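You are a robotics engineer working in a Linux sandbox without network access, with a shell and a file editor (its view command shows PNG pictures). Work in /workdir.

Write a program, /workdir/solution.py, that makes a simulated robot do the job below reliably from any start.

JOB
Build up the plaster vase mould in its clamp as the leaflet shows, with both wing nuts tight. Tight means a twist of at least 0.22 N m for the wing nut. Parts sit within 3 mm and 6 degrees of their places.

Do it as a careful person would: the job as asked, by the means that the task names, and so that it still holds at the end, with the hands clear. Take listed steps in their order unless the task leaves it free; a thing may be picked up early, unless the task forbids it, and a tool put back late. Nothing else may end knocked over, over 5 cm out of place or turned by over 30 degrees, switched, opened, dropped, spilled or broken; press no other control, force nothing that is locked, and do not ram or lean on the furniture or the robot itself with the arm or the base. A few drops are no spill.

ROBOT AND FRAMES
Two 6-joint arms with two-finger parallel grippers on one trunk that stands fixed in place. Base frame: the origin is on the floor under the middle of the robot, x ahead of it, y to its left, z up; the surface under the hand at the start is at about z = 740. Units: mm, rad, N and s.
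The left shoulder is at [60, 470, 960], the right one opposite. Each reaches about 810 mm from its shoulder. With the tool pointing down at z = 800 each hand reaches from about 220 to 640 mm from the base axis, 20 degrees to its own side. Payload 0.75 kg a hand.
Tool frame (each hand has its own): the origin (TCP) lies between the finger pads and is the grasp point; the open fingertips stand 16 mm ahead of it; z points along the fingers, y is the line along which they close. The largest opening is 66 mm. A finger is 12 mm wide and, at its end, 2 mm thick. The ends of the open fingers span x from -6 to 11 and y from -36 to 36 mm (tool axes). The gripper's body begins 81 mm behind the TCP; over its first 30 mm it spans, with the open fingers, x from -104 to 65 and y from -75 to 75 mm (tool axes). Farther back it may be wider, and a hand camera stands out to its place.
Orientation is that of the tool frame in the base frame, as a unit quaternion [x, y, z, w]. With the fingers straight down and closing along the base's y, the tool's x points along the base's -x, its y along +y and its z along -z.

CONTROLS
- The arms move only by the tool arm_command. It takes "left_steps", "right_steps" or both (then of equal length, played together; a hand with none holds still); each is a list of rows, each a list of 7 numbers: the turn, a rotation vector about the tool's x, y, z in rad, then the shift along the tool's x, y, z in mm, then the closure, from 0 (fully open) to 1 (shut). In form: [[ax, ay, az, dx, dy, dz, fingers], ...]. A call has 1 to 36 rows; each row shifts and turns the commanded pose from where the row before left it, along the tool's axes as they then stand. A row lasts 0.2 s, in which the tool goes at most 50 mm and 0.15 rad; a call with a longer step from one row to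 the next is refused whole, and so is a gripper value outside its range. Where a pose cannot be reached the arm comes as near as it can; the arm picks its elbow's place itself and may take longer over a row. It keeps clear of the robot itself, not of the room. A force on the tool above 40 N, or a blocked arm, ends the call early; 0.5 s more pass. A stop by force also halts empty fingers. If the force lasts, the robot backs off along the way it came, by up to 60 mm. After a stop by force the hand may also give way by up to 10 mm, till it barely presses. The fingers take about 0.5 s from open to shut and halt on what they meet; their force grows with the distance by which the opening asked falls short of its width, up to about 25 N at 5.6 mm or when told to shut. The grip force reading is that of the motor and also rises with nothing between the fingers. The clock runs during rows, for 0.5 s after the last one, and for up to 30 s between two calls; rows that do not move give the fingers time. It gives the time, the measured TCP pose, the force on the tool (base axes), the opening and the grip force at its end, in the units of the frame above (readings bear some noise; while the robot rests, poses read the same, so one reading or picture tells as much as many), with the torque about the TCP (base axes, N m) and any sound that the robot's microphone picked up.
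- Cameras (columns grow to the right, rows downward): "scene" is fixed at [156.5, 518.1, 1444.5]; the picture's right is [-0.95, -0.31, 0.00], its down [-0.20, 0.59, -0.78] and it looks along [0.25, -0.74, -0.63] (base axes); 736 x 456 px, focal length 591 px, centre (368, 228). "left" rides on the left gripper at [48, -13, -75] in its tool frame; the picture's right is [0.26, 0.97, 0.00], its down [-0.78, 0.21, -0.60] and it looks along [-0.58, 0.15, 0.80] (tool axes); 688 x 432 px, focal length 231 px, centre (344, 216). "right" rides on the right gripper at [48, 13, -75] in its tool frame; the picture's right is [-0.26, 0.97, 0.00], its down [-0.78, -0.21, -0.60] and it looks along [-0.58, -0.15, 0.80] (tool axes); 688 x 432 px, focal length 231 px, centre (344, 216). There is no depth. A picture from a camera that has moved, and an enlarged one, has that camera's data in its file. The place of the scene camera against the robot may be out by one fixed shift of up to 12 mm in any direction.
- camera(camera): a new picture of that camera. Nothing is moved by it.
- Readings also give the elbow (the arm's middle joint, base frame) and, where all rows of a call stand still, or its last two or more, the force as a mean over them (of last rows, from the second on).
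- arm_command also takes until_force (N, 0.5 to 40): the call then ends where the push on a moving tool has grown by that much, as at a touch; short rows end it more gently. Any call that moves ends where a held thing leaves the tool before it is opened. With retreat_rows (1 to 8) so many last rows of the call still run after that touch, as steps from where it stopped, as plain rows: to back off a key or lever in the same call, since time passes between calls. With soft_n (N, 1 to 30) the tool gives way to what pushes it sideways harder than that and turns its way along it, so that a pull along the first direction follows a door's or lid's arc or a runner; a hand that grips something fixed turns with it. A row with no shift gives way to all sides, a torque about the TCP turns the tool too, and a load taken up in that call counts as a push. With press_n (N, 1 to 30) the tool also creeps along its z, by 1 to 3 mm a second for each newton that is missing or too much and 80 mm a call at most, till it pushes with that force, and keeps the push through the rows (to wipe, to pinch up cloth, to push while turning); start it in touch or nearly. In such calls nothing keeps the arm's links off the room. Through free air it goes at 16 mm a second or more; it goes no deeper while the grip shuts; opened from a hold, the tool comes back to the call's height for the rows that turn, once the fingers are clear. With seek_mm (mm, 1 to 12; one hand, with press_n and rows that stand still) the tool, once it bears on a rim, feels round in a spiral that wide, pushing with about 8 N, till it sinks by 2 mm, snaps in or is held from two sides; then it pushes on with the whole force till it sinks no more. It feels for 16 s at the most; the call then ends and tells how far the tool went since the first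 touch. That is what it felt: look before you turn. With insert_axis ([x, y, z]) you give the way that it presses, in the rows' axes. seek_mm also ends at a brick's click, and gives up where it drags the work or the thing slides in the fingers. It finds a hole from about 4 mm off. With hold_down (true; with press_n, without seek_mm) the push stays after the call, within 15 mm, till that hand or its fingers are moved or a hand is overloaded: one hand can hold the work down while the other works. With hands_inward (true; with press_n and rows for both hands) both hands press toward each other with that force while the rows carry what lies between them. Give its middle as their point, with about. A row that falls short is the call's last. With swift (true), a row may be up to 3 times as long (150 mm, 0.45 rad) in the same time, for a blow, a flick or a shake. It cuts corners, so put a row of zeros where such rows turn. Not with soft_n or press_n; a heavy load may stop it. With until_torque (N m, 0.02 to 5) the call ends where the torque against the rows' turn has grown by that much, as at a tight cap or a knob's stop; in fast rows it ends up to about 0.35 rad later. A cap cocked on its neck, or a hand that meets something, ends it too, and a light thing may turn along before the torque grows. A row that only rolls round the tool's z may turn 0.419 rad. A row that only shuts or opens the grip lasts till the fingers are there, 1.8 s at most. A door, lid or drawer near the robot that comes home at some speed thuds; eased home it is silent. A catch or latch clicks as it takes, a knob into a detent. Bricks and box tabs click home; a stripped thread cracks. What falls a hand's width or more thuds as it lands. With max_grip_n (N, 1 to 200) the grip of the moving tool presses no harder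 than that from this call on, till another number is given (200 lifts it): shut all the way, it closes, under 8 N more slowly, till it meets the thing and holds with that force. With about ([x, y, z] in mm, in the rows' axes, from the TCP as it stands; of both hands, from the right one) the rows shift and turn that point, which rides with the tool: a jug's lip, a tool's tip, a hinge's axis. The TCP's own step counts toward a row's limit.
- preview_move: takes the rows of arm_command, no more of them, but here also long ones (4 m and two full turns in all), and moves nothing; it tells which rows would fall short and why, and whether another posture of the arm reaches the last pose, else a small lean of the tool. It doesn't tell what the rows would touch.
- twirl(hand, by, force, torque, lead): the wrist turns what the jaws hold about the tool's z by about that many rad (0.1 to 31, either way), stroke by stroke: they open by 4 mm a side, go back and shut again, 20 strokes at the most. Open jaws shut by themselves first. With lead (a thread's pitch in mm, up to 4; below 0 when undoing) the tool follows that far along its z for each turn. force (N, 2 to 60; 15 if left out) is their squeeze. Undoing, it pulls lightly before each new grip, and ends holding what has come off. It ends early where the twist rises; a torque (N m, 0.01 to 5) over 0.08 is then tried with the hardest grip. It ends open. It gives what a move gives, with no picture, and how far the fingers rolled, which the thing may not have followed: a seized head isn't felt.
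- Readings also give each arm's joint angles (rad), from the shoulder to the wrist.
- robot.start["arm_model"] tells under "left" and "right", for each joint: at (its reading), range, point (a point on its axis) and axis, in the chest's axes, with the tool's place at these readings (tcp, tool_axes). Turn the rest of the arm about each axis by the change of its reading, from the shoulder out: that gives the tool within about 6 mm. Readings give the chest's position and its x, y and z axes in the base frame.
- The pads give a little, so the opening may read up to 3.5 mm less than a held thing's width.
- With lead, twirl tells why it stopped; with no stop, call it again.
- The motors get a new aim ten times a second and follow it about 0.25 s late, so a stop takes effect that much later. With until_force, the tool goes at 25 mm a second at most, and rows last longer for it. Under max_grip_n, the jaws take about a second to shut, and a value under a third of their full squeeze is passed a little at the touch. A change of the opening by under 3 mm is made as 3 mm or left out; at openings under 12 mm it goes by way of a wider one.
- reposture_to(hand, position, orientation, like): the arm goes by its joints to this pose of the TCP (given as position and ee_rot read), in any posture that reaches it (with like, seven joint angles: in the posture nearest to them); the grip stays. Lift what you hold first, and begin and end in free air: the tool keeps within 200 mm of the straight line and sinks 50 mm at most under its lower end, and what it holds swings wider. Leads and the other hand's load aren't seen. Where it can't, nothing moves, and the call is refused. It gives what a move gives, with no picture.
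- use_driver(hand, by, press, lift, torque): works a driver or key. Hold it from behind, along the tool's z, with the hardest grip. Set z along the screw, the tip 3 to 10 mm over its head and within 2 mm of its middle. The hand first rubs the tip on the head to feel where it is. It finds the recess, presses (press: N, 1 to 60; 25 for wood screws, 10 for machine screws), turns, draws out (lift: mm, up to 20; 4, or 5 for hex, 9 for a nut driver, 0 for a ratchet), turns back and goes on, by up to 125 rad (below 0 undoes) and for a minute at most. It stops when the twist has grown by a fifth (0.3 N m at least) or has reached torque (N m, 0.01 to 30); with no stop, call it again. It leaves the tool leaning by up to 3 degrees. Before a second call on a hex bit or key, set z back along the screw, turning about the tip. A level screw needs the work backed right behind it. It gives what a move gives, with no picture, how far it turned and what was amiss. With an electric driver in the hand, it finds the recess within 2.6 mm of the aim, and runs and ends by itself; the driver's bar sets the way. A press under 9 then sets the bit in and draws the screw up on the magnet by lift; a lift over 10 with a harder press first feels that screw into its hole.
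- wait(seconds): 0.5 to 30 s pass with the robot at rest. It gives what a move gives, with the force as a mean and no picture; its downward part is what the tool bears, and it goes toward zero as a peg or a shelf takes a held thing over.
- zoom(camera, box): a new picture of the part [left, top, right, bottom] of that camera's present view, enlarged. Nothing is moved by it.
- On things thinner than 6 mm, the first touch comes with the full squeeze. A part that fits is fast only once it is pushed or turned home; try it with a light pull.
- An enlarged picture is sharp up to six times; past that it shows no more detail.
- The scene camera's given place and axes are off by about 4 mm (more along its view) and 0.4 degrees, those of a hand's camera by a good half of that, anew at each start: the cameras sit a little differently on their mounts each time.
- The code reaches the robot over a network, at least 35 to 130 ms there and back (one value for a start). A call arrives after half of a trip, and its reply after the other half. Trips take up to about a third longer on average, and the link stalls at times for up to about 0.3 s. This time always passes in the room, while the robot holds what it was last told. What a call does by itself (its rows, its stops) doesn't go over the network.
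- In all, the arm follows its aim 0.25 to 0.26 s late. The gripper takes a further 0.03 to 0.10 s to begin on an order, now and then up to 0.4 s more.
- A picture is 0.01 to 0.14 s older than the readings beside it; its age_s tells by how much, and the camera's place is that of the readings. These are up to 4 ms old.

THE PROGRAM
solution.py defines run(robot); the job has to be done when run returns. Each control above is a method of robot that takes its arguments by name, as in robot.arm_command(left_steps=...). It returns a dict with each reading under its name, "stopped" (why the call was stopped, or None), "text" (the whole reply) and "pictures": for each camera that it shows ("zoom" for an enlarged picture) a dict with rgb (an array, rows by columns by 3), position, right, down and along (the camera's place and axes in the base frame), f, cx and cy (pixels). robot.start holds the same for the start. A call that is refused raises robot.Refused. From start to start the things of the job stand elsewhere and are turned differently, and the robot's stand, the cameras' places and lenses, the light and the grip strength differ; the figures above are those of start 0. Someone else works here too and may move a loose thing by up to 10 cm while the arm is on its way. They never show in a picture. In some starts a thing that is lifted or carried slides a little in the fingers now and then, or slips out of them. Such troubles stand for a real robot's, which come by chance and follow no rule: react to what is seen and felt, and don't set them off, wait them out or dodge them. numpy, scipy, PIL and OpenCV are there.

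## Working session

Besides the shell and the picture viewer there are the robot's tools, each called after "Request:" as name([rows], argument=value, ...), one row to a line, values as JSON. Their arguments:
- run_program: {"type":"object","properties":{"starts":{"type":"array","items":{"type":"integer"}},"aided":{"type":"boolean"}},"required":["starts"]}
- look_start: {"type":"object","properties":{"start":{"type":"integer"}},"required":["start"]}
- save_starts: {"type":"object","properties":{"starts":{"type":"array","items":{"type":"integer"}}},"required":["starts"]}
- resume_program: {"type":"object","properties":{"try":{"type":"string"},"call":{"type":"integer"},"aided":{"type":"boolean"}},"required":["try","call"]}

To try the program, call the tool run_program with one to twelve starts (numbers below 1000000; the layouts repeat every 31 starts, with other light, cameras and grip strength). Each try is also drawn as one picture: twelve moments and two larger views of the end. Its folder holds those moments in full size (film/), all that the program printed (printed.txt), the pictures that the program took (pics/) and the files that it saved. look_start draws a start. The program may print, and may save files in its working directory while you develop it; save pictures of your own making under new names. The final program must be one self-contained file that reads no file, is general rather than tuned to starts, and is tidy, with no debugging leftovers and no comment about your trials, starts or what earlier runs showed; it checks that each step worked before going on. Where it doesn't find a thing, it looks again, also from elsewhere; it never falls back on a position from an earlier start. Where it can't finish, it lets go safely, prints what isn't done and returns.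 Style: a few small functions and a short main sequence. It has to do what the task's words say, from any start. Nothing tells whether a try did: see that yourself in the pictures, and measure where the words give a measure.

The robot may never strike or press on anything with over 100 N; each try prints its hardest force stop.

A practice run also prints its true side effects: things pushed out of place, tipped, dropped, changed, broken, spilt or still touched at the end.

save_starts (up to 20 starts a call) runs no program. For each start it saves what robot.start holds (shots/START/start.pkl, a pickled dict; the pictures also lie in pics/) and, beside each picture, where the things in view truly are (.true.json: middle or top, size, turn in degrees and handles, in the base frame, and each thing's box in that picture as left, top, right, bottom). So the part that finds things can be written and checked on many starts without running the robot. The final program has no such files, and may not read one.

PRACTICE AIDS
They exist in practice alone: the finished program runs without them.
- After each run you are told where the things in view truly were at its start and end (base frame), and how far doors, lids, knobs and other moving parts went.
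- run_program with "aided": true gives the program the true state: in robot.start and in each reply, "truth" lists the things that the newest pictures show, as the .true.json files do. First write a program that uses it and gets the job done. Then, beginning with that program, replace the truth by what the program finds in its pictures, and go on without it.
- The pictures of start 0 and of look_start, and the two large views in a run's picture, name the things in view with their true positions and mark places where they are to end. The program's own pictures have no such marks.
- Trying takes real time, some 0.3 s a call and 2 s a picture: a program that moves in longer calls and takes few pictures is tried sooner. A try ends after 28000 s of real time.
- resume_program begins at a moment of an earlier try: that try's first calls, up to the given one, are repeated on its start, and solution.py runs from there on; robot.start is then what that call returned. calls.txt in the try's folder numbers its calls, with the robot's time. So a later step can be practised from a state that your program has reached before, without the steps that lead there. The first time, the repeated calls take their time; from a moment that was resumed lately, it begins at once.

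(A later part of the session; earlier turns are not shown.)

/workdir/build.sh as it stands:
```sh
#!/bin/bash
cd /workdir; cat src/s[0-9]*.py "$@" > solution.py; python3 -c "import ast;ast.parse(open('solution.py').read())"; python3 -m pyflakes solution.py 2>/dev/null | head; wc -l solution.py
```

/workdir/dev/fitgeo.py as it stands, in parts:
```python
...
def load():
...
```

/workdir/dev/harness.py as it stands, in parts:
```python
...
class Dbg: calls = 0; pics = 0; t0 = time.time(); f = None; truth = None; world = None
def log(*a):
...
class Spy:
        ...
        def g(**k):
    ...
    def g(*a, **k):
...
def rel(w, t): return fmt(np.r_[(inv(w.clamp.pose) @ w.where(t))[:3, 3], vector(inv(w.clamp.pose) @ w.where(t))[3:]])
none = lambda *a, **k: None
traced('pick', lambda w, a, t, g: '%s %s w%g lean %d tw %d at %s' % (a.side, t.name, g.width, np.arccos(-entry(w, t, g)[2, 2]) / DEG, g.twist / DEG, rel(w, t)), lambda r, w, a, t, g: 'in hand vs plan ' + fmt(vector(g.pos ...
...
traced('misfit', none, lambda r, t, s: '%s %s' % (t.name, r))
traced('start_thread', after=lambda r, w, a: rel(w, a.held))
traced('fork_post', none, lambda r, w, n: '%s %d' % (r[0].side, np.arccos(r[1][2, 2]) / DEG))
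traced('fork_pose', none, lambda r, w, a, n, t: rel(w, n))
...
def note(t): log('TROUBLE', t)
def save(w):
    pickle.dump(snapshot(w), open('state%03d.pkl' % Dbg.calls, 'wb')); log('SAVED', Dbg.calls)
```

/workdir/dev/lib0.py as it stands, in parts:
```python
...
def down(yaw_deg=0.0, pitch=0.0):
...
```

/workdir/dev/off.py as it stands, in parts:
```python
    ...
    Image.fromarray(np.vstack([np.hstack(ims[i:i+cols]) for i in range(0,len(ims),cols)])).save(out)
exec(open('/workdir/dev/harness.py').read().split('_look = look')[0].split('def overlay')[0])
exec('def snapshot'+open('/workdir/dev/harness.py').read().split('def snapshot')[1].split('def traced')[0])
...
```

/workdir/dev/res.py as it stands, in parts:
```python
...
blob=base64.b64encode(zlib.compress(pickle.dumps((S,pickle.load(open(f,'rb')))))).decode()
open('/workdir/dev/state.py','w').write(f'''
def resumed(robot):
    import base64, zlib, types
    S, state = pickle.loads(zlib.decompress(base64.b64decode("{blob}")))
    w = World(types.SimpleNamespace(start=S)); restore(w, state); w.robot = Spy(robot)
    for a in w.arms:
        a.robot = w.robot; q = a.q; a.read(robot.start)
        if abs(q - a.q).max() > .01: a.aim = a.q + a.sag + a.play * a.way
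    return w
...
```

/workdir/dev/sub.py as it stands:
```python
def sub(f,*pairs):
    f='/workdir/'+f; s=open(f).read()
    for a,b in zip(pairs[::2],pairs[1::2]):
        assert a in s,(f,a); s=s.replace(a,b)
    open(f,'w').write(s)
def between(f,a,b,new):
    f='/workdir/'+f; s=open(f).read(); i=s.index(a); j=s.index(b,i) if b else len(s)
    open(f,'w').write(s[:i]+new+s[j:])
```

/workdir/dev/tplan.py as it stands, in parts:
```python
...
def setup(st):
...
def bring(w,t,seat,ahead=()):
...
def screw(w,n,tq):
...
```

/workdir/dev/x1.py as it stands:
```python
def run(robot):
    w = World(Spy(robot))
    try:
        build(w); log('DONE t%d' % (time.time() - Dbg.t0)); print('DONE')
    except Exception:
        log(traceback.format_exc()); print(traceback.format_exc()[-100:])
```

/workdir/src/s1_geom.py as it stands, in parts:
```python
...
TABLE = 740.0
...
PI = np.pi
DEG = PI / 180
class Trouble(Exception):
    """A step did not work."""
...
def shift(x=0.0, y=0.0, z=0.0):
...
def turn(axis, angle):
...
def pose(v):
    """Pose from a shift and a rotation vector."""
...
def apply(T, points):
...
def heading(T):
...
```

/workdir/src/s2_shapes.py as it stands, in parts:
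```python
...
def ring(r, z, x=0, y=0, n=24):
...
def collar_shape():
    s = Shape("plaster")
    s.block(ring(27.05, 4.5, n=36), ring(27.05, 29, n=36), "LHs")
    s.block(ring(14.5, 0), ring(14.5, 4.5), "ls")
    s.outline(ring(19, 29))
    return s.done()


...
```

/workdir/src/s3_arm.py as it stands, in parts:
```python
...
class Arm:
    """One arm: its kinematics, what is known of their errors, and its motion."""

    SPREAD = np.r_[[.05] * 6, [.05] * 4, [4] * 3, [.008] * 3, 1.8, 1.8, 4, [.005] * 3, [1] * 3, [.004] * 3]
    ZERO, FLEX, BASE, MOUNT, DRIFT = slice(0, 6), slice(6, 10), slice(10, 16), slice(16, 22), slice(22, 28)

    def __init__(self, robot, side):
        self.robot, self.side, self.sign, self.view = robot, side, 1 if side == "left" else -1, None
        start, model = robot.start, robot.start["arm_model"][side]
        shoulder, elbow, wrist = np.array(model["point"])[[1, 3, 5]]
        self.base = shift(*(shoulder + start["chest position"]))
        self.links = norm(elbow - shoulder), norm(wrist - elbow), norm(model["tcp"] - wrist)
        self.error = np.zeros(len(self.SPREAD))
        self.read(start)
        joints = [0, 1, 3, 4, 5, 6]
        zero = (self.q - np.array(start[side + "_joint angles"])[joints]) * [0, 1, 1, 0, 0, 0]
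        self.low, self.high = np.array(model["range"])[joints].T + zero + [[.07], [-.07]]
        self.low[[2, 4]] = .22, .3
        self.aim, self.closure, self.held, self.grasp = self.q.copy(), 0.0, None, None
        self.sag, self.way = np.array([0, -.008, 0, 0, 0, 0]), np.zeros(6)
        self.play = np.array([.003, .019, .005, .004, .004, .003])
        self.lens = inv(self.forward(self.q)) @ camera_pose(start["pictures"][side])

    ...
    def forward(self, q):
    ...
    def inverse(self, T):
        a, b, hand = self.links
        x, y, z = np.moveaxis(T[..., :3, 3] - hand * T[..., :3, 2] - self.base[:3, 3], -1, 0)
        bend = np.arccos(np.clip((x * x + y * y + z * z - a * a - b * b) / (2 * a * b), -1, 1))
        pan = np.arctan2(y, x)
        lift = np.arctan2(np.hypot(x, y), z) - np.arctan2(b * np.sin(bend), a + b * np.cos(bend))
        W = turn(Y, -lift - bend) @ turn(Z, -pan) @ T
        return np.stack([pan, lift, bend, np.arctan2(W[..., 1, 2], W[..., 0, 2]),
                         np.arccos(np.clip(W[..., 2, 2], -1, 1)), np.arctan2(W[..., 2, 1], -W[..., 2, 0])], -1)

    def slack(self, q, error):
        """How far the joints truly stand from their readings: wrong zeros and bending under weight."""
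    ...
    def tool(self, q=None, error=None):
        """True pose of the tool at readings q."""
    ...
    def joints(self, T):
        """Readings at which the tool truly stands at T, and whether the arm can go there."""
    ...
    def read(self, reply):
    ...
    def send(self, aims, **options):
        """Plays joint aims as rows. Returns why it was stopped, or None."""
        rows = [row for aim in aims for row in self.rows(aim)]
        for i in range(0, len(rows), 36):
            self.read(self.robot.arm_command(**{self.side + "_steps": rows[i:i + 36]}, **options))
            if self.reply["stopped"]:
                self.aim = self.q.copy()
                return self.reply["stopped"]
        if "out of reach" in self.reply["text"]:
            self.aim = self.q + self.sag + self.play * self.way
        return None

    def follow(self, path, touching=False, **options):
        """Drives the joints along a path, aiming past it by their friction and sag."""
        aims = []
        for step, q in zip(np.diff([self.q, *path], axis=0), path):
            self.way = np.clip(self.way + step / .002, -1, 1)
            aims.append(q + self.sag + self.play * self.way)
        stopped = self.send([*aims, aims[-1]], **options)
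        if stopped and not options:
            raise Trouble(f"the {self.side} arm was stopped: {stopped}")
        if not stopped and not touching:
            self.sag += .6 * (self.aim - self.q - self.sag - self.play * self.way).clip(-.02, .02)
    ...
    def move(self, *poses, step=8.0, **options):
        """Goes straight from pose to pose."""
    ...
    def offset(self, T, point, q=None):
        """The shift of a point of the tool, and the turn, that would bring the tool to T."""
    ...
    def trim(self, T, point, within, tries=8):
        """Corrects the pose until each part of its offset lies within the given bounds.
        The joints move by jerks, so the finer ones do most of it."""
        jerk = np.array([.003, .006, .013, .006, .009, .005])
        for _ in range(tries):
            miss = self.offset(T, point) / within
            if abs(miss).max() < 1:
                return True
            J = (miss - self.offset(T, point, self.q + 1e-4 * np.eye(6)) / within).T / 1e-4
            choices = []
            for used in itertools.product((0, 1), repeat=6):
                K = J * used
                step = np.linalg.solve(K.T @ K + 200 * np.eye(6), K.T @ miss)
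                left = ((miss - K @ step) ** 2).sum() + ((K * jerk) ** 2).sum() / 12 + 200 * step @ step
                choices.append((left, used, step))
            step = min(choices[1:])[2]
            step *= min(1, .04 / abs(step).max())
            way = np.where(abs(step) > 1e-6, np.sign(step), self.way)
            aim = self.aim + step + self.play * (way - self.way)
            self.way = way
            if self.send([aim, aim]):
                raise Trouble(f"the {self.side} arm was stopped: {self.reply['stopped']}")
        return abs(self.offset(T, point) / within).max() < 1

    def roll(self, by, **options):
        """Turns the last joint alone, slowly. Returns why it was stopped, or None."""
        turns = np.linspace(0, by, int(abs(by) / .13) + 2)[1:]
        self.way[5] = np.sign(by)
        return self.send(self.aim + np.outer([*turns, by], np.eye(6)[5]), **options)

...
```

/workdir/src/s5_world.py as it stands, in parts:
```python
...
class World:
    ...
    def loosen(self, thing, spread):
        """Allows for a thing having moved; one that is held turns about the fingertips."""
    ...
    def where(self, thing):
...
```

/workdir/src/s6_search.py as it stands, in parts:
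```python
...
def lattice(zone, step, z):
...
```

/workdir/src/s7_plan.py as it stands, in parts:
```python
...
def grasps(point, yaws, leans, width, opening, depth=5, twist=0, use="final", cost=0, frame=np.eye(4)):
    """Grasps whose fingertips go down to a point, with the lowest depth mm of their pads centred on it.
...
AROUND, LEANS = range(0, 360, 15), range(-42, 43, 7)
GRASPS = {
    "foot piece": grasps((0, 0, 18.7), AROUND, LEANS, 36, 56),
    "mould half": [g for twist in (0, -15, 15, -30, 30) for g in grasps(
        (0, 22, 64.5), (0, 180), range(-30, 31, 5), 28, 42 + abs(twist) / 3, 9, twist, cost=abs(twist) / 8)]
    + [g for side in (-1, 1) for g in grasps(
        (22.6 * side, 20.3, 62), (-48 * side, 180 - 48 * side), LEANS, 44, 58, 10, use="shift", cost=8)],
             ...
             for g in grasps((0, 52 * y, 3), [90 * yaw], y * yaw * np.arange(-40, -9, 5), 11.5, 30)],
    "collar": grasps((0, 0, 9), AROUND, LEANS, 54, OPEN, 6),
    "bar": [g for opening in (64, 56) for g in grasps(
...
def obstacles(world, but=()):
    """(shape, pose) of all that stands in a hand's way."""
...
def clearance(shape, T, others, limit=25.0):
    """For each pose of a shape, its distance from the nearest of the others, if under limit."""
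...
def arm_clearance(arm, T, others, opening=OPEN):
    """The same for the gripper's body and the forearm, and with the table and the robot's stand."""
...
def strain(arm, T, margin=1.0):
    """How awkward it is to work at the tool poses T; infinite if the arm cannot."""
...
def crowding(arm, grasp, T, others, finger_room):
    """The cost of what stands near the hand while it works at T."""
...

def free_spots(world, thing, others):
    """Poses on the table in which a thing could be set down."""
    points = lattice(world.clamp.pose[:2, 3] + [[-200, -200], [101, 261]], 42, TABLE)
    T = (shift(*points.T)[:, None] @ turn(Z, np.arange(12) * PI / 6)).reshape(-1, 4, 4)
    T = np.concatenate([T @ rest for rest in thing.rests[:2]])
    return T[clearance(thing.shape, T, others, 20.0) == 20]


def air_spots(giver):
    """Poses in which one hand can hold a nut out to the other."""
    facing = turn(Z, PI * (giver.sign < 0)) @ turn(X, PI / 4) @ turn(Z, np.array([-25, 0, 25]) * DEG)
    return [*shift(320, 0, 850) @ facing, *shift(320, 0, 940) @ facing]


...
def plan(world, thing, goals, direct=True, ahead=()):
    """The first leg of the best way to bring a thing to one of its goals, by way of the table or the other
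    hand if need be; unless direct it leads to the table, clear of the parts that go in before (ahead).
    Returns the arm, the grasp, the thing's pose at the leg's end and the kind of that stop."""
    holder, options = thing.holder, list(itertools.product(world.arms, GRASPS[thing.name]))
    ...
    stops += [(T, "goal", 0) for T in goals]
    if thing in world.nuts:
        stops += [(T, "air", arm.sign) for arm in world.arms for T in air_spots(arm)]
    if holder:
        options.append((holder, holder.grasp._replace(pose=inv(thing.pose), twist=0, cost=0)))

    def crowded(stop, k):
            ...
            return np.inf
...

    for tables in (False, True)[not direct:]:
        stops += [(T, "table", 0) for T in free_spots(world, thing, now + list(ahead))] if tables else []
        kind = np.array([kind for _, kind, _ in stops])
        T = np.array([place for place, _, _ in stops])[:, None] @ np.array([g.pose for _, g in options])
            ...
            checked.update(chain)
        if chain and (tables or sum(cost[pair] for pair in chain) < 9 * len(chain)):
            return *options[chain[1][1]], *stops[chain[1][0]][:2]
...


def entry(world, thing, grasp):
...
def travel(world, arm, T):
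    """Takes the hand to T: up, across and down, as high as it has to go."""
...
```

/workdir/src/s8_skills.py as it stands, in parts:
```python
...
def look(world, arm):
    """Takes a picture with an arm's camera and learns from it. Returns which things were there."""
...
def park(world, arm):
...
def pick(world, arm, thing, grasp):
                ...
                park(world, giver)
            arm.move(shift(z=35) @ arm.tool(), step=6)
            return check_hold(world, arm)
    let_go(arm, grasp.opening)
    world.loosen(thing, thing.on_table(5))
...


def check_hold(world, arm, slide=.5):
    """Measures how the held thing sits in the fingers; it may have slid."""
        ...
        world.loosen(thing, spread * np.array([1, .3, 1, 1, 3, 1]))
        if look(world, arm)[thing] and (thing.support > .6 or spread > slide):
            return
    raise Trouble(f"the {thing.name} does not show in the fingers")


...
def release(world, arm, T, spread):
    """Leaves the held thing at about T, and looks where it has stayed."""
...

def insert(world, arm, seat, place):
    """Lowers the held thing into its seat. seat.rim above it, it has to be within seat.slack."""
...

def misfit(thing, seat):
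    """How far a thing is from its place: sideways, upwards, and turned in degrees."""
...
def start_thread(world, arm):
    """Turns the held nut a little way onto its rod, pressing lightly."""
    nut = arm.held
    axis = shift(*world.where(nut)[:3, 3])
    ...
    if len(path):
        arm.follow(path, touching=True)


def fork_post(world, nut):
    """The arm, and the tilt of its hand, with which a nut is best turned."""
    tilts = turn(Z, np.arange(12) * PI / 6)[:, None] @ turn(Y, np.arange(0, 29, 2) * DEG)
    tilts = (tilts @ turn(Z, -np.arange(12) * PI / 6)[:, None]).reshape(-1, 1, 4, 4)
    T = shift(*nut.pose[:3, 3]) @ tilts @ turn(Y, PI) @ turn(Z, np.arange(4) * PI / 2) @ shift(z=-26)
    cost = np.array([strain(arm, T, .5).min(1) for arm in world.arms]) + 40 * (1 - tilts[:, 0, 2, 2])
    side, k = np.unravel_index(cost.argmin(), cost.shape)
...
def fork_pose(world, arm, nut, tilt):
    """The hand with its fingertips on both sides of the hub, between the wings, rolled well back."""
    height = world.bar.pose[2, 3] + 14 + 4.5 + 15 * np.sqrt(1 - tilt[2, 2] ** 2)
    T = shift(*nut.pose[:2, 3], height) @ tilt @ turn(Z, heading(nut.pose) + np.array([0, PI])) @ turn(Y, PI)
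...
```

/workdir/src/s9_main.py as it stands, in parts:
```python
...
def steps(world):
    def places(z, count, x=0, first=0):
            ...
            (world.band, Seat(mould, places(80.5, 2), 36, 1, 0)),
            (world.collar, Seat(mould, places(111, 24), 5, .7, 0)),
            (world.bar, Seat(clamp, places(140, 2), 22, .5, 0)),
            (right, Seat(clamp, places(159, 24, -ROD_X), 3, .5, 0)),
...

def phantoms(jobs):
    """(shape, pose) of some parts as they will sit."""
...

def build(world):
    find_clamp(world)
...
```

View /tmp/a.png

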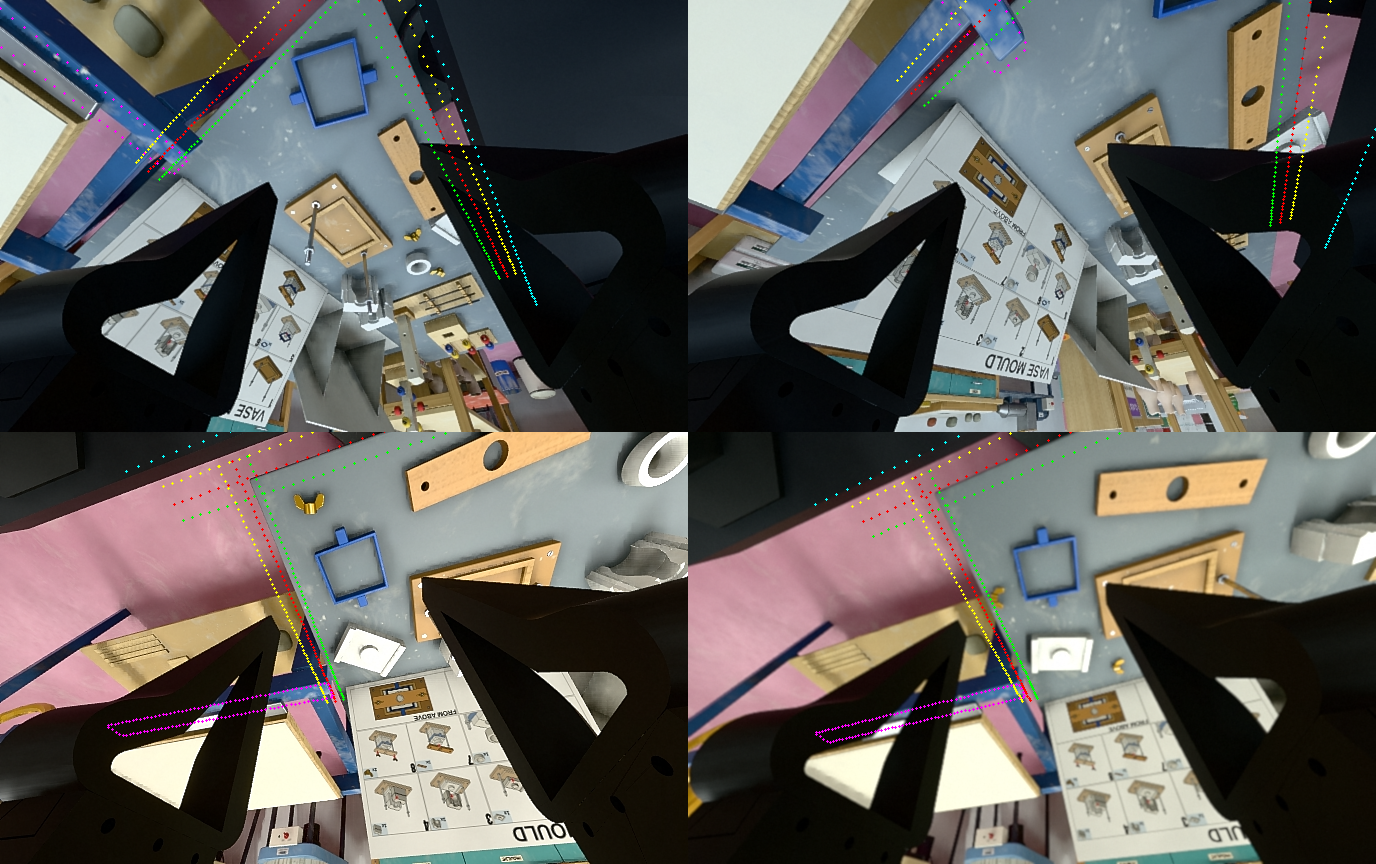

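```bash
cd /workdir && cp -r src bak/src_020 && cat > /tmp/ed.py <<'E'
import sys; sys.path.insert(0,'/workdir/dev')
from sub import *
sub('src/s3_arm.py',
'''slice(16, 22), slice(22, 28)
''','''slice(16, 22), slice(22, 28)
    SAG, PLAY = np.array([0, -.008, 0, 0, 0, 0]), np.array([.003, .019, .005, .004, .004, .003])
''',
'''        self.sag, self.way = np.array([0, -.008, 0, 0, 0, 0]), np.zeros(6)
        self.play = np.array([.003, .019, .005, .004, .004, .003])
''','''        self.sag, self.way = self.SAG, np.zeros(6)
''',
'''        if "out of reach" in self.reply["text"]:
            self.aim = self.q + self.sag + self.play * self.way
        return None
''','''        return None

    def lag(self):
        """How far the joints rest from their aim, beyond their friction."""
        return self.aim - self.q - self.PLAY * self.way

    def settle(self, share):
        """Learns the sag in free air. Too large a lag means that the robot has changed the aim itself."""
        self.sag = self.sag + share * (self.lag() - self.sag)
        if (abs(self.lag() - self.SAG) > [.02, .045, .03, .025, .025, .025]).any():
            self.aim, self.sag = self.aim - self.lag() + self.SAG, self.SAG
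''',
'self.play','self.PLAY',
'''            self.sag += .6 * (self.aim - self.q - self.sag - self.PLAY * self.way).clip(-.02, .02)
''','''            self.settle(.6)
''',
'''            if abs(miss).max() < 1:
                return True
''','''            if abs(miss).max() < 1 or abs(self.lag() - self.sag).max() > .035:
                break
''',
'''        return abs(self.offset(T, point) / within).max() < 1

''','''        return abs(self.offset(T, point) / within).max() < 1

    def raised(self, q, up):
        """Joints q with the hand raised by the shoulder alone, which moves it without sideways jerks."""
        return q - np.multiply.outer(up, np.eye(6)[1]) / norm((self.forward(q) - self.base)[:2, 3])

''')
between('src/s7_plan.py','def free_spots','def air_spots','''def free_spots(world, thing, others, gap):
    """Poses on the table in which a thing could be set down."""
    clamp = world.clamp.pose[:2, 3]
    points = lattice(clamp + [[-195, -195], [101, 261]], 1.9 * gap, TABLE)
    T = (shift(*points.T)[:, None] @ turn(Z, np.arange(12) * PI / 6)).reshape(-1, 4, 4)
    T = np.concatenate([T @ rest for rest in thing.rests[:2]])
    T = T[apply(T, thing.shape.wire)[..., 0].min(1) > clamp[0] - 235]
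    return T[clearance(thing.shape, T, others, gap) == gap]


''')
sub('src/s7_plan.py','free_spots(world, thing, now + list(ahead))','free_spots(world, thing, now + list(ahead), 20.0)',
'"collar": grasps((0, 0, 9)','"collar": grasps((0, 0, 12)')
sub('src/s2_shapes.py','ring(27.05, 4.5, n=36)','ring(27.05, 7.5, n=36)','ring(14.5, 4.5)','ring(14.5, 7.5)')
sub('src/s8_skills.py',
'''            arm.move(shift(z=35) @ arm.tool(), step=6)
            return check_hold(world, arm)
''','''            arm.move(shift(z=30) @ arm.tool(), step=6)
            check_hold(world, arm)
            return draw_out(world, arm)
''',
'''        if look(world, arm)[thing] and (thing.support > .6 or spread > slide):
            return
    raise Trouble(f"the {thing.name} does not show in the fingers")
''','''        seen = look(world, arm)[thing]
        if seen and (thing.support > .6 or spread > slide) or seen is None and arm.width > 4:
            return
    raise Trouble(f"the {thing.name} does not show in the fingers")


def draw_out(world, arm):
    """Takes the held thing sideways from under anything at the table's side that may overhang it."""
    steps = np.vstack([np.zeros(3), *(ring(r, 0, n=12) for r in (15, 30, 45))])
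    T, others = shift(*steps.T) @ arm.tool(), obstacles(world)
    if clearance(arm.held.shape, T[:1] @ arm.held.pose, others[-1:])[0] < 6:
        gaps = np.minimum(clearance(arm.held.shape, T @ arm.held.pose, others, 12.0), arm_clearance(arm, T, others) + 8)
        arm.move(T[np.argmax(gaps - norm(steps, axis=1) / 20 - 99 * ~arm.joints(T)[1])])
''')
between('src/s8_skills.py','def insert(','def misfit(','''def line_up(world, arm, entry, slack):
    """Brings the held thing to rest just above the tool pose entry(), within slack."""
    thing, size = arm.held, arm.held.shape.radius
    within = [slack, slack, 2, max(.015, .7 / size), max(.015, .7 / size), 1.4 * slack / size]

    def above(up):
        return arm.tool(arm.raised(arm.joints(entry())[0], up))

    arm.move(shift(z=6) @ above(4))
    check_hold(world, arm)
    arm.move(above(4), step=3)
    for _ in range(3):
        arm.trim(above(4), thing.pose[:3, 3], within, 6)
        check_hold(world, arm, .2)
        if abs(arm.offset(above(4), thing.pose[:3, 3]) / within).max() < 1.6:
            break
    arm.settle(1)


def insert(world, arm, seat, place):
    """Lowers the held thing into its seat. seat.rim above it, it has to be within seat.slack."""
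    thing = arm.held

    def target(up, aside=1.0):
        return shift(z=up) @ seat.on() @ place @ shift(y=aside * seat.aside) @ inv(thing.pose)

    def height():
        return (world.where(thing) - seat.on() @ place)[2, 3]

    travel(world, arm, target(seat.rim + 22, max(1, seat.aside)))
    check_hold(world, arm)
    for guess in shift(*np.vstack([np.zeros((2, 3)), ring(2.5 * seat.slack, 0, n=5)[[0, 2, 4, 1, 3]]]).T):
        line_up(world, arm, lambda: guess @ target(seat.rim), seat.slack)
        arm.follow(arm.raised(arm.q, -np.arange(2, 11 if thing in world.nuts else 7, 2)), touching=True)
        if thing in world.nuts:
            if start_thread(world, arm):
                return
        else:
            arm.move(target(-2), step=2.5, touching=True)
            for other in world.things:
                if other.placed:
                    world.loosen(other, [.7, .7, .1, .1, .1, .5])
            check_hold(world, arm)
            if height() < 3.5:
                T = target(height(), 0)
                arm.move(T, step=1, touching=True)
                arm.trim(T, thing.pose[:3, 3], [1, 1, 2, .05, .05, .03], 3)
                return
        arm.move(shift(z=max(0, seat.rim + 8 - height())) @ arm.tool(), touching=True)
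    raise Trouble(f"the {thing.name} does not go into its place")


''')
sub('src/s8_skills.py','''                if thing in world.nuts:
                    start_thread(world, arm)
                release(world, arm, world.where(thing), [1.5, 1.5, 1.5, 1.5, 1.5, 2])
''','''                release(world, arm, world.where(thing), [1.5, 1.5, 1.5, 1, 1, 2])
''',
'''    """Turns the held nut a little way onto its rod, pressing lightly."""
''','''    """Turns the held nut a little way onto its rod, pressing lightly. Returns whether it then resists a pull."""
''',
'''        arm.follow(path, touching=True)

''','''        arm.follow(path, touching=True)
    low = arm.tool()[2, 3]
    arm.follow(arm.raised(arm.q, [4, 8]), touching=True)
    if arm.tool()[2, 3] > low + 3.5:
        return False
    arm.follow(arm.raised(arm.q, [-.5]), touching=True)
    return True

''',
'world.bar.pose[2, 3] + 14 + 4.5','world.bar.pose[2, 3] + 14 + 6')
sub('src/s9_main.py','places(111, 24), 5,','places(108.5, 24), 8,','places(140, 2), 22','places(138.5, 2), 24')
between('src/s9_main.py','def phantoms','def build','')
sub('dev/harness.py','np.arccos(','acos(',"none = lambda","acos = lambda v: np.arccos(np.clip(v, -1, 1))\nnone = lambda",
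"lambda r, w, a: rel(w, a.held))\ntraced('fork_post'","lambda r, w, a: '%s %s' % (r, rel(w, a.held)))\ntraced('follow', none, lambda r, a, P, **k: None if not k.get('touching') or len(P) > 12 or not a.held else '%s F %s' % (rel(Dbg.world, a.held), np.array(a.reply[a.side + '_force'])), Arm)\ntraced('fork_post'",
"def save(w):\n","def save(w):\n    Dbg.world = w\n")
sub('dev/res.py',"w.robot = Spy(robot)","w.robot = Spy(robot); Dbg.world = w","a.play","a.PLAY")
E
python3 /tmp/ed.py && ./build.sh dev/harness.py dev/x1.py; python3 - <<'E'
import pickle
L=pickle.load(open('/workdir/dev/lay.pkl','rb'))
for s in (15,16,19,1,17):
    c,T=L[s]; print(s,c,[(t['name'].split()[-1][:4],int(t['centre'][0]-c[0]),int(t['centre'][1]-c[1]),int(t['yaw'])) for t in T if t['name'] in ('plaster foot piece','plaster mould half','mould band','plaster pouring collar','clamp bar','wing nut')])
print([tuple(L[s][0]) for s in range(20)])
E
```

```text
1542 solution.py
15 [490.  20.] [('piec', 46, -171, -25), ('half', 26, 190, 60), ('half', -102, 168, -25), ('band', -147, -184, -87), ('coll', -112, 268, -114), ('bar', -188, -9, -83), ('nut', -184, -264, 0), ('nut', -189, 146, -2)]
16 [440.  70.] [('piec', 83, -188, 98), ('half', 30, 214, 147), ('half', 75, 126, 176), ('band', -121, -182, 23), ('coll', -158, 207, 3), ('bar', -164, 15, -90), ('nut', -102, -25, 168), ('nut', 124, -71, 112)]
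19 [490.  20.] [('piec', 57, -183, -14), ('half', 72, 120, -27), ('half', 40, 234, -118), ('band', -160, -179, 179), ('coll', -156, 255, 5), ('bar', -134, 82, -104), ('nut', -129, -62, 141), ('nut', -53, -224, -126)]
1 [490. -80.] [('piec', 56, -204, 92), ('half', 78, 197, 34), ('half', -43, 191, 126), ('band', -137, -176, -116), ('coll', -162, 191, -86), ('bar', -160, 35, -84), ('nut', 87, -3, -152), ('nut', -162, 257, -124)]
17 [ 540. -130.] [('piec', 87, -201, -51), ('half', 128, 250, -96), ('half', -9, 254, -73), ('band', -64, -169, -97), ('coll', -110, 261, -170), ('bar', -157, 30, 68), ('nut', -139, 179, -84), ('nut', -175, -129, -52)]
[(np.float64(440.0), np.float64(-130.0)), (np.float64(490.0), np.float64(-80.0)), (np.float64(440.0), np.float64(-30.0)), (np.float64(490.0), np.float64(-80.0)), (np.float64(440.0), np.float64(-30.0)), (np.float64(440.0), np.float64(-30.0)), (np.float64(490.0), np.float64(-80.0)), (np.float64(490.0), np.float64(70.0)), (np.float64(490.0), np.float64(-80.0)), (np.float64(440.0), np.float64(20.0)), (np.float64(490.0), np.float64(20.0)), (np.float64(440.0), np.float64(-30.0)), (np.float64(490.0), np.float64(-80.0)), (np.float64(440.0), np.float64(-30.0)), (np.float64(440.0), np.float64(-80.0)), (np.float64(490.0), np.float64(20.0)), (np.float64(440.0), np.float64(70.0)), (np.float64(540.0), np.float64(-130.0)), (np.float64(440.0), np.float64(-130.0)), (np.float64(490.0), np.float64(20.0))]
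```

```bash
cd /workdir && export OMP_NUM_THREADS=1 OPENBLAS_NUM_THREADS=1; cat > /tmp/ed.py <<'E'
import sys; sys.path.insert(0,'/workdir/dev')
from sub import *
sub('src/s7_plan.py','''    return T[clearance(thing.shape, T, others, gap) == gap]
''','''    return np.random.default_rng(0).permutation(T[clearance(thing.shape, T, others, gap) == gap])[:900]
''','''    for tables in (False, True)[not direct:]:
        stops += [(T, "table", 0) for T in free_spots(world, thing, now + list(ahead), 20.0)] if tables else []
''','''    for gap in (0, 20.0, 9.0)[not direct:]:
        stops += [(T, "table", 0) for T in free_spots(world, thing, now + list(ahead), gap)] if gap else []
''','if chain and (tables or','if chain and (gap or')
E
python3 /tmp/ed.py; (python3 dev/tplan.py 15 16 19 > /tmp/p1.txt 2>&1 &) ; python3 dev/tplan.py 1 17 9; sleep 5; cat /tmp/p1.txt
```

```text
1 136 |fo r7/7|*wi r21H/21L|mo l30/30T r15/15|mo r42C/42T r5/5|ba r10/10|co r21/21|ba r12/12|wi l21h/45A r34/12 sr2|wi l0h/45A r33/12T l28/28 sl22 39
17 163 |fo r7/7|mo FAIL[('r', 0, -99, ''), ('l', 4, -24.3, 'body-fence', 35, 2.8)]|mo l0t14/0T r30t14/30|ba r10/10|co r42/42|ba r16/16|wi r0h/0L l0h/45A r33/12 sr4|wi l0h/45A r33/12T r28/28 sr22 41
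9 136 |fo r42/42|mo l15/15|mo l0/0|ba r15/15|co l14/14|ba l12/12|wi l0h/45A r33/12 sr6|wi l7h/7L r0h/45A l33/12 sl2 19
15 136 |fo r7/7T r35/35|mo l25t-14/25|mo l15/15|ba r25/25|co l21/21|ba l24/24|wi r42/48T r16/16 sr12|wi l42/48T l12/12 sl8 25
16 146 |fo r7/7T r42/42|*wi FAIL[('r', 9, 0.4, 'fing-fence', 35, 2.5), ('l', 7, -3.1, 'body-foot piece', 35, 3.2)]|mo l0/0|mo l0/0|ba l10/10|co l7/7|ba l4/4|wi FAIL[('r', 9, -2.0, 'fing-fence', 42, 3.3), ('l', 7, -17.4, 'body-bar', 42, 3.2)] sr14|wi r21h/45A l34/12 sl0 57
```

```bash
cd /workdir && export OMP_NUM_THREADS=1 OPENBLAS_NUM_THREADS=1; cat /tmp/p1.txt | tail -1; cat > /tmp/t3.py <<'E'
exec(open('/workdir/dev/tplan.py').read().split("if __name__")[0])
for st in (15,16):
    w=setup(st); t=w.foot; seat=steps(w)[0][1]; G=GRASPS[t.name]; now=obstacles(w,[t])
    for arm in w.arms:
      for name,P in (('start',t.pose),('goal',seat.on()@seat.places[0])):
        T=P@np.array([g.pose for g in G]); c=strain(arm,T)
        c=np.array([x+crowding(arm,g,U,now,now) if np.isfinite(x) else x for x,g,U in zip(c,G,T)]).reshape(13,24)
        print(st,arm.side,name,'base yaw of col0',round(heading(P)/DEG))
        if np.isfinite(c).any():
            for l,r in zip(LEANS,c): print('%4d'%l,''.join(' .' if not np.isfinite(x) else '%2d'%min(x,9) for x in r))
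E
python3 /tmp/t3.py
```

```text
16 146 |fo r7/7T r42/42|*wi FAIL[('r', 9, 0.4, 'fing-fence', 35, 2.5), ('l', 7, -3.1, 'body-foot piece', 35, 3.2)]|mo l0/0|mo l0/0|ba l10/10|co l7/7|ba l4/4|wi FAIL[('r', 9, -2.0, 'fing-fence', 42, 3.3), ('l', 7, -17.4, 'body-bar', 42, 3.2)] sr14|wi r21h/45A l34/12 sl0 57
15 right start base yaw of col0 -25
 -42  . . . . . . . . . . . . . . 6 . . . . . . . . .
 -35  . . . . . . . . . . . . . . 5 . . . . . . . . .
 -28  . . . . . . . . . . . . . . 3 5 . . . . . . . .
 -21  . . . . . . . . . . . . . . 2 3 . . 3 . . . 5 .
 -14  . . . . . . . . . . . 5 1 . 2 4 . 5 1 . . . 3 .
  -7  5 . . . . . . . 5 . . 3 0 1 2 5 . 3 0 0 0 0 0 1
   0  1 1 2 1 0 2 0 0 3 . . 3 1 0 2 . . 4 0 0 0 0 0 0
   7  0 1 2 2 2 0 1 0 3 . . 4 4 . . . . . . . 5 1 1 4
  14  1 . 2 2 7 3 9 6 3 9 5 6 . . . . . . . . . . . .
  21  . . 2 2 . . 9 . . . . . . . . . . . . . . . . .
  28  . . 3 4 . . . . . . . . . . . . . . . . . . . .
  35  . . 5 . . . . . . . . . . . . . . . . . . . . .
  42  . . 5 . . . . . . . . . . . . . . . . . . . . .
15 right goal base yaw of col0 90
 -42  . . . . . . 3 4 . . . . . . . . . . . . . . . .
 -35  . . . . . . 3 . . . . . . . . . . . . . . . . .
 -28  . . . . . . . . . . . . . . . . . . . . . . . .
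 -21  . . . . . . . . . . . . . . . . . . . . . . . .
 -14  . . . . . . . . . . . . . . . . . . . . . . . .
  -7  . . . . . . . . . . . . . . . . . . . . . . . .
   0  . . . . . . . . . . . . . . . . . . . . . . . .
   7  . . . . . . . . . . . . . . . . . . . . . . . .
  14  . . . . . . . . . . . . . . . . . . . . . . . .
  21  . . . . . . . . . . . . . . . . . . . . . . . .
  28  . . . . . . . . . . . . . . . . . . . . . . . .
  35  . . . . . . . . . . . . . . . . . . 3 . . . . .
  42  . . . . . . . . . . . . . . . . . . 3 4 . . . .
15 left start base yaw of col0 -25
15 left goal base yaw of col0 90
 -42  . . . . . 4 3 4 . . . . . . . . . . . . . . . .
 -35  . . . . . . 2 . . . . . . . . . . . . . . . . .
 -28  . . . . . . 2 . . . . . . . . . . . . . . . . .
 -21  . . . . . . . . . . . . . . . . . . . . . . . .
 -14  . . . . . . . . . . . . . . . . . . . . . . . .
  -7  . . . . . . . . . . . . . . . . . . . . . . . .
   0  . . . . . . . . . . . . . . . . . . . . . . . .
   7  . . . . . . . . . . . . . . . . . . . . . . . .
  14  . . . . . . . . . . . . . . . . . . . . . . . .
  21  . . . . . . . . . . . . . . . . . . . . . . . .
  28  . . . . . . . . . . . . . . . . . . 3 . . . . .
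  35  . . . . . . . . . . . . . . . . . . 2 . . . . .
  42  . . . . . . . . . . . . . . . . . 4 3 4 . . . .
16 right start base yaw of col0 98
 -42  . . . . 6 4 . . . . . . . . . . . . . . . . . .
 -35  . . . . 3 4 . . . . . . . . . . . . . . . . . .
 -28  . . . . 1 4 . . . . . . . . . . . . . . . . . .
 -21  . . . 8 1 4 . . . . . . . . . . . . . . . . . .
 -14  . . . 8 1 3 8 9 . 7 . . 9 4 9 . . . . . . . . .
  -7  . 9 9 7 1 2 2 5 . 3 0 0 0 1 3 . . . . . . . . .
   0  3 3 1 1 1 1 2 . . 3 0 0 0 1 2 2 2 2 2 2 2 5 3 2
   7  . 3 3 4 . . . . . . . . . 2 1 1 1 2 2 2 3 . . 9
  14  . 3 9 . . . . . . . . . . . 1 0 1 3 7 7 7 . . .
  21  . . . . . . . . . . . . . . 3 2 1 4 . . . . . .
  28  . . . . . . . . . . . . . . . . 1 4 . . . . . .
  35  . . . . . . . . . . . . . . . . 3 4 . . . . . .
  42  . . . . . . . . . . . . . . . . 6 3 . . . . . .
16 right goal base yaw of col0 90
 -42  . . . . . . . 4 . . . . . . . . . . . . . . . .
 -35  . . . . . . . . . . . . . . . . . . . . . . . .
 -28  . . . . . . . . . . . . . . . . . . . . . . . .
 -21  . . . . . . . . . . . . . . . . . . . . . . . .
 -14  . . . . . . . . . . . . . . . . . . . . . . . .
  -7  . . . . . . . . . . . . . . . . . . . . . . . .
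   0  . . . . . . . . . . . . . . . . . . . . . . . .
   7  . . . . . . . . . . . . . . . . . . . . . . . .
  14  . . . . . . . . . . . . . . . . . . . . . . . .
  21  . . . . . . . . . . . . . . . . . . . . . . . .
  28  . . . . . . . . . . . . . . . . . . . . . . . .
  35  . . . . . . . . . . . . . . . . . . . . . . . .
  42  . . . . . . . . . . . . . . . . . . . 4 . . . .
16 left start base yaw of col0 98
16 left goal base yaw of col0 90
 -42  . . . . . 5 3 4 . . . . . . . . . . . . . . . .
 -35  . . . . . . 2 . . . . . . . . . . . . . . . . .
 -28  . . . . . . 2 . . . . . . . . . . . . . . . . .
 -21  . . . . . . . . . . . . . . . . . . . . . . . .
 -14  . . . . . . . . . . . . . . . . . . . . . . . .
  -7  . . 9 . . . . . . 3 6 . . . 7 4 . . . . . 3 6 .
   0  . . . . 7 . . . 4 1 6 . . . 6 1 4 . . . 4 1 6 .
   7  . . . . . . . . . 2 9 . . . 9 2 . . . . . 2 9 .
  14  . . . . . . . . . . . . . . . . . . . . . . . .
  21  . . . . . . . . . . . . . . . . . . . . . . . .
  28  . . . . . . . . . . . . . . . . . . 3 . . . . .
  35  . . . . . . . . . . . . . . . . . . 2 . . . . .
  42  . . . . . . . . . . . . . . . . . 5 3 4 . . . .
```

```bash
cd /workdir && cat > dev/x5.py <<'E'
def run(robot):
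    w = resumed(robot)
    try:
        for thing, seat in steps(w):
            if not thing.placed: bring(w, thing, seat)
            if thing in w.nuts and thing.pose[2, 3] > 894.5: screw(w, thing, .4)
        for arm in w.arms: park(w, arm)
        log('DONE t%d' % (time.time() - Dbg.t0)); print('DONE')
    except Exception:
        log(traceback.format_exc()); print(traceback.format_exc()[-100:])
E
python3 dev/res.py 020_start18 361 && ./build.sh dev/harness.py dev/state.py dev/x5.py
```

```text
1555 solution.py
```

Request:
resume_program(try="020_start18", call=361, aided=true)

```text
start 18: the program ran to its end; ended at 903 s after 44 calls; force stops 0; side effects: mould nut is still touched; picture: runs/021_start18/film.png
truly, at the start (base frame, mm): plaster foot piece middle [473.0, -347.0, 754.0], turned -180.0 degrees; plaster mould half middle [539.0, 79.0, 780.0], turned 140.0 degrees; plaster mould half middle [398.0, 50.0, 780.0], turned -85.0 degrees; mould band middle [292.0, -297.0, 748.0], turned -83.0 degrees; plaster pouring collar middle [559.0, -119.0, 754.0], turned -9.0 degrees; clamp bar middle [258.0, -58.0, 747.0], turned -97.0 degrees; wing nut middle [308.0, -200.0, 748.0], turned 60.0 degrees; wing nut middle [334.0, 110.0, 748.0], turned -108.0 degrees; firing rod middle [355.0, 210.0, 763.0], turned 0.0 degrees; drilled post middle [495.0, 250.0, 838.0], turned -90.0 degrees; firing rod middle [355.0, 250.0, 763.0], turned 0.0 degrees; rod rest middle [400.0, 250.0, 753.0], turned -90.0 degrees; firing rod middle [355.0, 290.0, 763.0], turned 0.0 degrees
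truly, at the end (base frame, mm): plaster foot piece middle [441.0, -129.0, 772.0], turned -90.0 degrees; plaster mould half middle [460.0, -129.0, 816.0], turned -90.0 degrees; plaster mould half middle [423.0, -129.0, 816.0], turned 90.0 degrees; mould band middle [442.0, -128.0, 829.0], turned 90.0 degrees; plaster pouring collar middle [441.0, -129.0, 863.0], turned 22.0 degrees; clamp bar middle [439.0, -129.0, 885.0], turned 90.0 degrees; wing nut middle [322.0, -6.0, 954.0], turned -16.0 degrees; wing nut middle [334.0, 110.0, 748.0], turned -108.0 degrees; firing rod middle [355.0, 210.0, 763.0], turned 0.0 degrees; firing rod middle [355.0, 250.0, 763.0], turned 0.0 degrees; drilled post middle [495.0, 250.0, 838.0], turned -90.0 degrees; rod rest middle [400.0, 250.0, 753.0], turned -90.0 degrees; firing rod middle [355.0, 290.0, 763.0], turned 0.0 degrees; mould leaflet middle [704.0, -191.0, 873.0], turned -90.0 degrees
truly, parts that move: brown post carton left top flap turns from 90 (shut) to 0 (open) degrees: 0 at the start, 0 to 0 on the way, 0 at the end
roubles[-1] if troubles else 'no way found'}")
<run_path>.Trouble: the wing nut is not where it was
```

```bash
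cd /workdir; grep -v "^ *File\|^    " runs/021_start18/log.txt | cut -c1-170 | tail -62
```

```text
371   plan right table give w11 lean 2 t814
371 SET_DOWN  t814
372   travel [-1.3  2.8  3.7  0.6 -0.  -0. ]
373 look r cl72 ba63 wi97 dtool [-0.8  1.2  0.2  0.2  0.1  0.1] dheld[-0.1  0.2 -0.   0.3 -0.1 -0.2]
374   move  miss [-0.4 -0.1  0.4  0.1  0.1  0.1] F [-1.4 -4.1  1.6]
374   trim True [-0.4 -0.1  0.4  0.1  0.1  0.1]
375   follow [111.8 193.3   9.5  87.5 -24.3 -23.6] F [1.7 1.5 2.4]
375   move touch miss [-0.8 -1.3 -2.6 -0.2  0.2  0.1] F [1.7 1.5 2.4]
376   grip 22.7 -> 22.7 0.1N
377   move  miss [ 1.4  0.6  1.3  0.2 -0.1 -0.1] F [ 0.2  0.3 -5.7]
378 look r fi100 cl89 wi98 wi93 dtool [ 0.9 -0.6 -0.8  0.  -0.2  0.2] 
378   release ba[   0.6    0.8  138.4   -0.    -0.9 -179.9] ba[ 1.7 -2.4 81.5 -2.   1.1 -0.2] fo[   0.6   -0.6   18.3   -0.1   -0.1 -180. ] mo[   0.8   -2.2   36.4   -0.1
378   plan left air give w11 lean 45 t847
378 PICK left wing nut w11 lean 0 tw 0 at [114.3 193.3   8.8  91.6 -12.7 -44.5] t847
380   travel [ 4.3 -2.3 -5.2 -1.3  1.4 -0.2]
382   travel [ 5.5  1.6 11.3 -1.4 -0.   0.7]
383 look l fi100 cl71 wi97 wi91 dtool [ 0.1  0.3 -0.5  0.2 -0.1  0.1] 
384   move  miss [ 4.  -0.2  4.6 -0.7 -0.3  0.2] F [0.4 0.2 3. ]
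385 look l fi100 wi96 wi93 dtool [-0.1  0.3 -0.1  0.1 -0.   0. ] 
386   move  miss [ 1.  -0.2  2.3 -0.3 -0.2  0.1] F [-2.8  4.9  1.8]
386   trim True [ 1.  -0.2  2.3 -0.3 -0.2  0.1]
387   move  miss [-0.3  0.3  0.8 -0.1  0.3 -0.3] F [ 0.1 -0.1  3.3]
388   grip 0 -> 11.0 33.4N
389   move  miss [-0.9 -0.8  2.9 -0.3 -0.  -0.1] F [-0.3 -0.8 -4.6]
390 look l cl80 wi94 dtool [-1.5 -0.3  0.6 -0.  -0.1 -0.3] dheld[0.3 1.5 0.2 0.8 2.4 2.7]
390   pick in hand vs plan [ 0.2  2.3 -0.2  1.   2.2  2.5]
390   plan left air give w11 lean 47 t877
391   travel [ 0.6 -0.9  0.2 -0.3 -0.1 -0.2]
392 look l cl97 wi98 wi96 dtool [ 0.4 -0.3 -0.6  0.1 -0.  -0.1] dheld[ 0.4 -0.4  0.  -0.5 -0.1  1.3]
392   plan right goal final w38 lean 11 t892
392 PICK right wing nut w38 lean 34 tw 0 at [ 127.7  118.2  200.1   44.3  -28.6 -107.1] t892
394   travel [-3.1  0.6  8.8  0.7 -0.1  0.1]
395 look r fi99 cl96 ba98 ba97 fo95 mo53 wi!44 wi89 dtool [ 0.9  0.5  0.8 -0.2  0.8  0.2] 
395 TROUBLE the wing nut is not where it was
395   plan right table final w38 lean 11 t913
395 PICK right wing nut w38 lean 34 tw 0 at [ 127.8  118.2  200.1   44.3  -28.6 -107.1] t913
396   travel [ 0.3  0.4  3.6  0.7 -0.2  0.2]
397 look r fi99 cl97 ba100 ba100 fo100 mo57 wi!48 wi93 dtool [-0.1 -0.   0.1 -0.   0.  -0. ] 
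397 TROUBLE the wing nut is not where it was
397   plan right table final w38 lean 11 t931
397 PICK right wing nut w38 lean 34 tw 0 at [ 127.8  118.2  200.1   44.3  -28.6 -107.1] t931
398   travel [-1.7 -0.4 -1.2 -0.1  0.1  0.1]
399 look r fi99 cl96 ba99 ba100 fo100 mo55 wi!38 wi91 dtool [ 0.5  0.3 -0.   0.  -0.  -0.1] 
399 TROUBLE the wing nut is not where it was
399   plan right table final w38 lean 11 t950
399 PICK right wing nut w38 lean 34 tw 0 at [ 127.8  118.2  200.2   44.3  -28.6 -107.1] t950
400   travel [-2.2 -0.4 -3.4 -0.3  0.4 -0. ]
401 look r fi99 cl97 ba100 ba100 fo100 mo50 wi50 wi90 dtool [ 0.3  0.1  0.3 -0.1  0.1 -0. ] 
401 TROUBLE the wing nut is not where it was
401   plan right table final w38 lean 11 t968
401 PICK right wing nut w38 lean 31 tw 0 at [ 126.8  116.9  203.3   41.   -28.3 -107.8] t968
402   travel [ 1.1  1.5  3.9  0.7 -0.1  0.2]
403 look r fi100 cl94 ba100 ba92 fo98 mo78 wi!34 wi88 dtool [ 0.2 -0.2 -0.4  0.1  0.  -0. ] 
403 TROUBLE the wing nut is not where it was
403   plan right table final w38 lean 11 t987
403 PICK right wing nut w38 lean 31 tw 0 at [ 126.8  117.   203.4   41.   -28.3 -107.8] t987
404   travel [ 1.  -0.1  1.6  0.  -0.3 -0.5]
405 look r fi99 cl96 ba100 ba97 fo100 mo83 wi!24 wi92 dtool [-0.4  0.1  0.1  0.   0.  -0.1] 
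405 TROUBLE the wing nut is not where it was
405 Traceback (most recent call last):
<run_path>.Trouble: the wing nut is not where it was
```

```bash
cd /workdir && export OMP_NUM_THREADS=1 OPENBLAS_NUM_THREADS=1; python3 dev/crop.py /tmp/a.png wing 021_start18:392 021_start18:395 021_start18:405 020_start18:397 020_start18:399 020_start18:410; python3 - <<'E'
from PIL import Image
a=Image.open('/tmp/a.png'); b=Image.open('/workdir/runs/021_start18/ov/395.jpg'); c=Image.open('/workdir/runs/020_start18/ov/397.jpg')
W=Image.new('RGB',(1440,a.height+432)); W.paste(a,(0,0)); W.paste(b,(0,a.height)); W.paste(c,(700,a.height)); W.save('/tmp/a.png')
E
```

```text
(no output)
```

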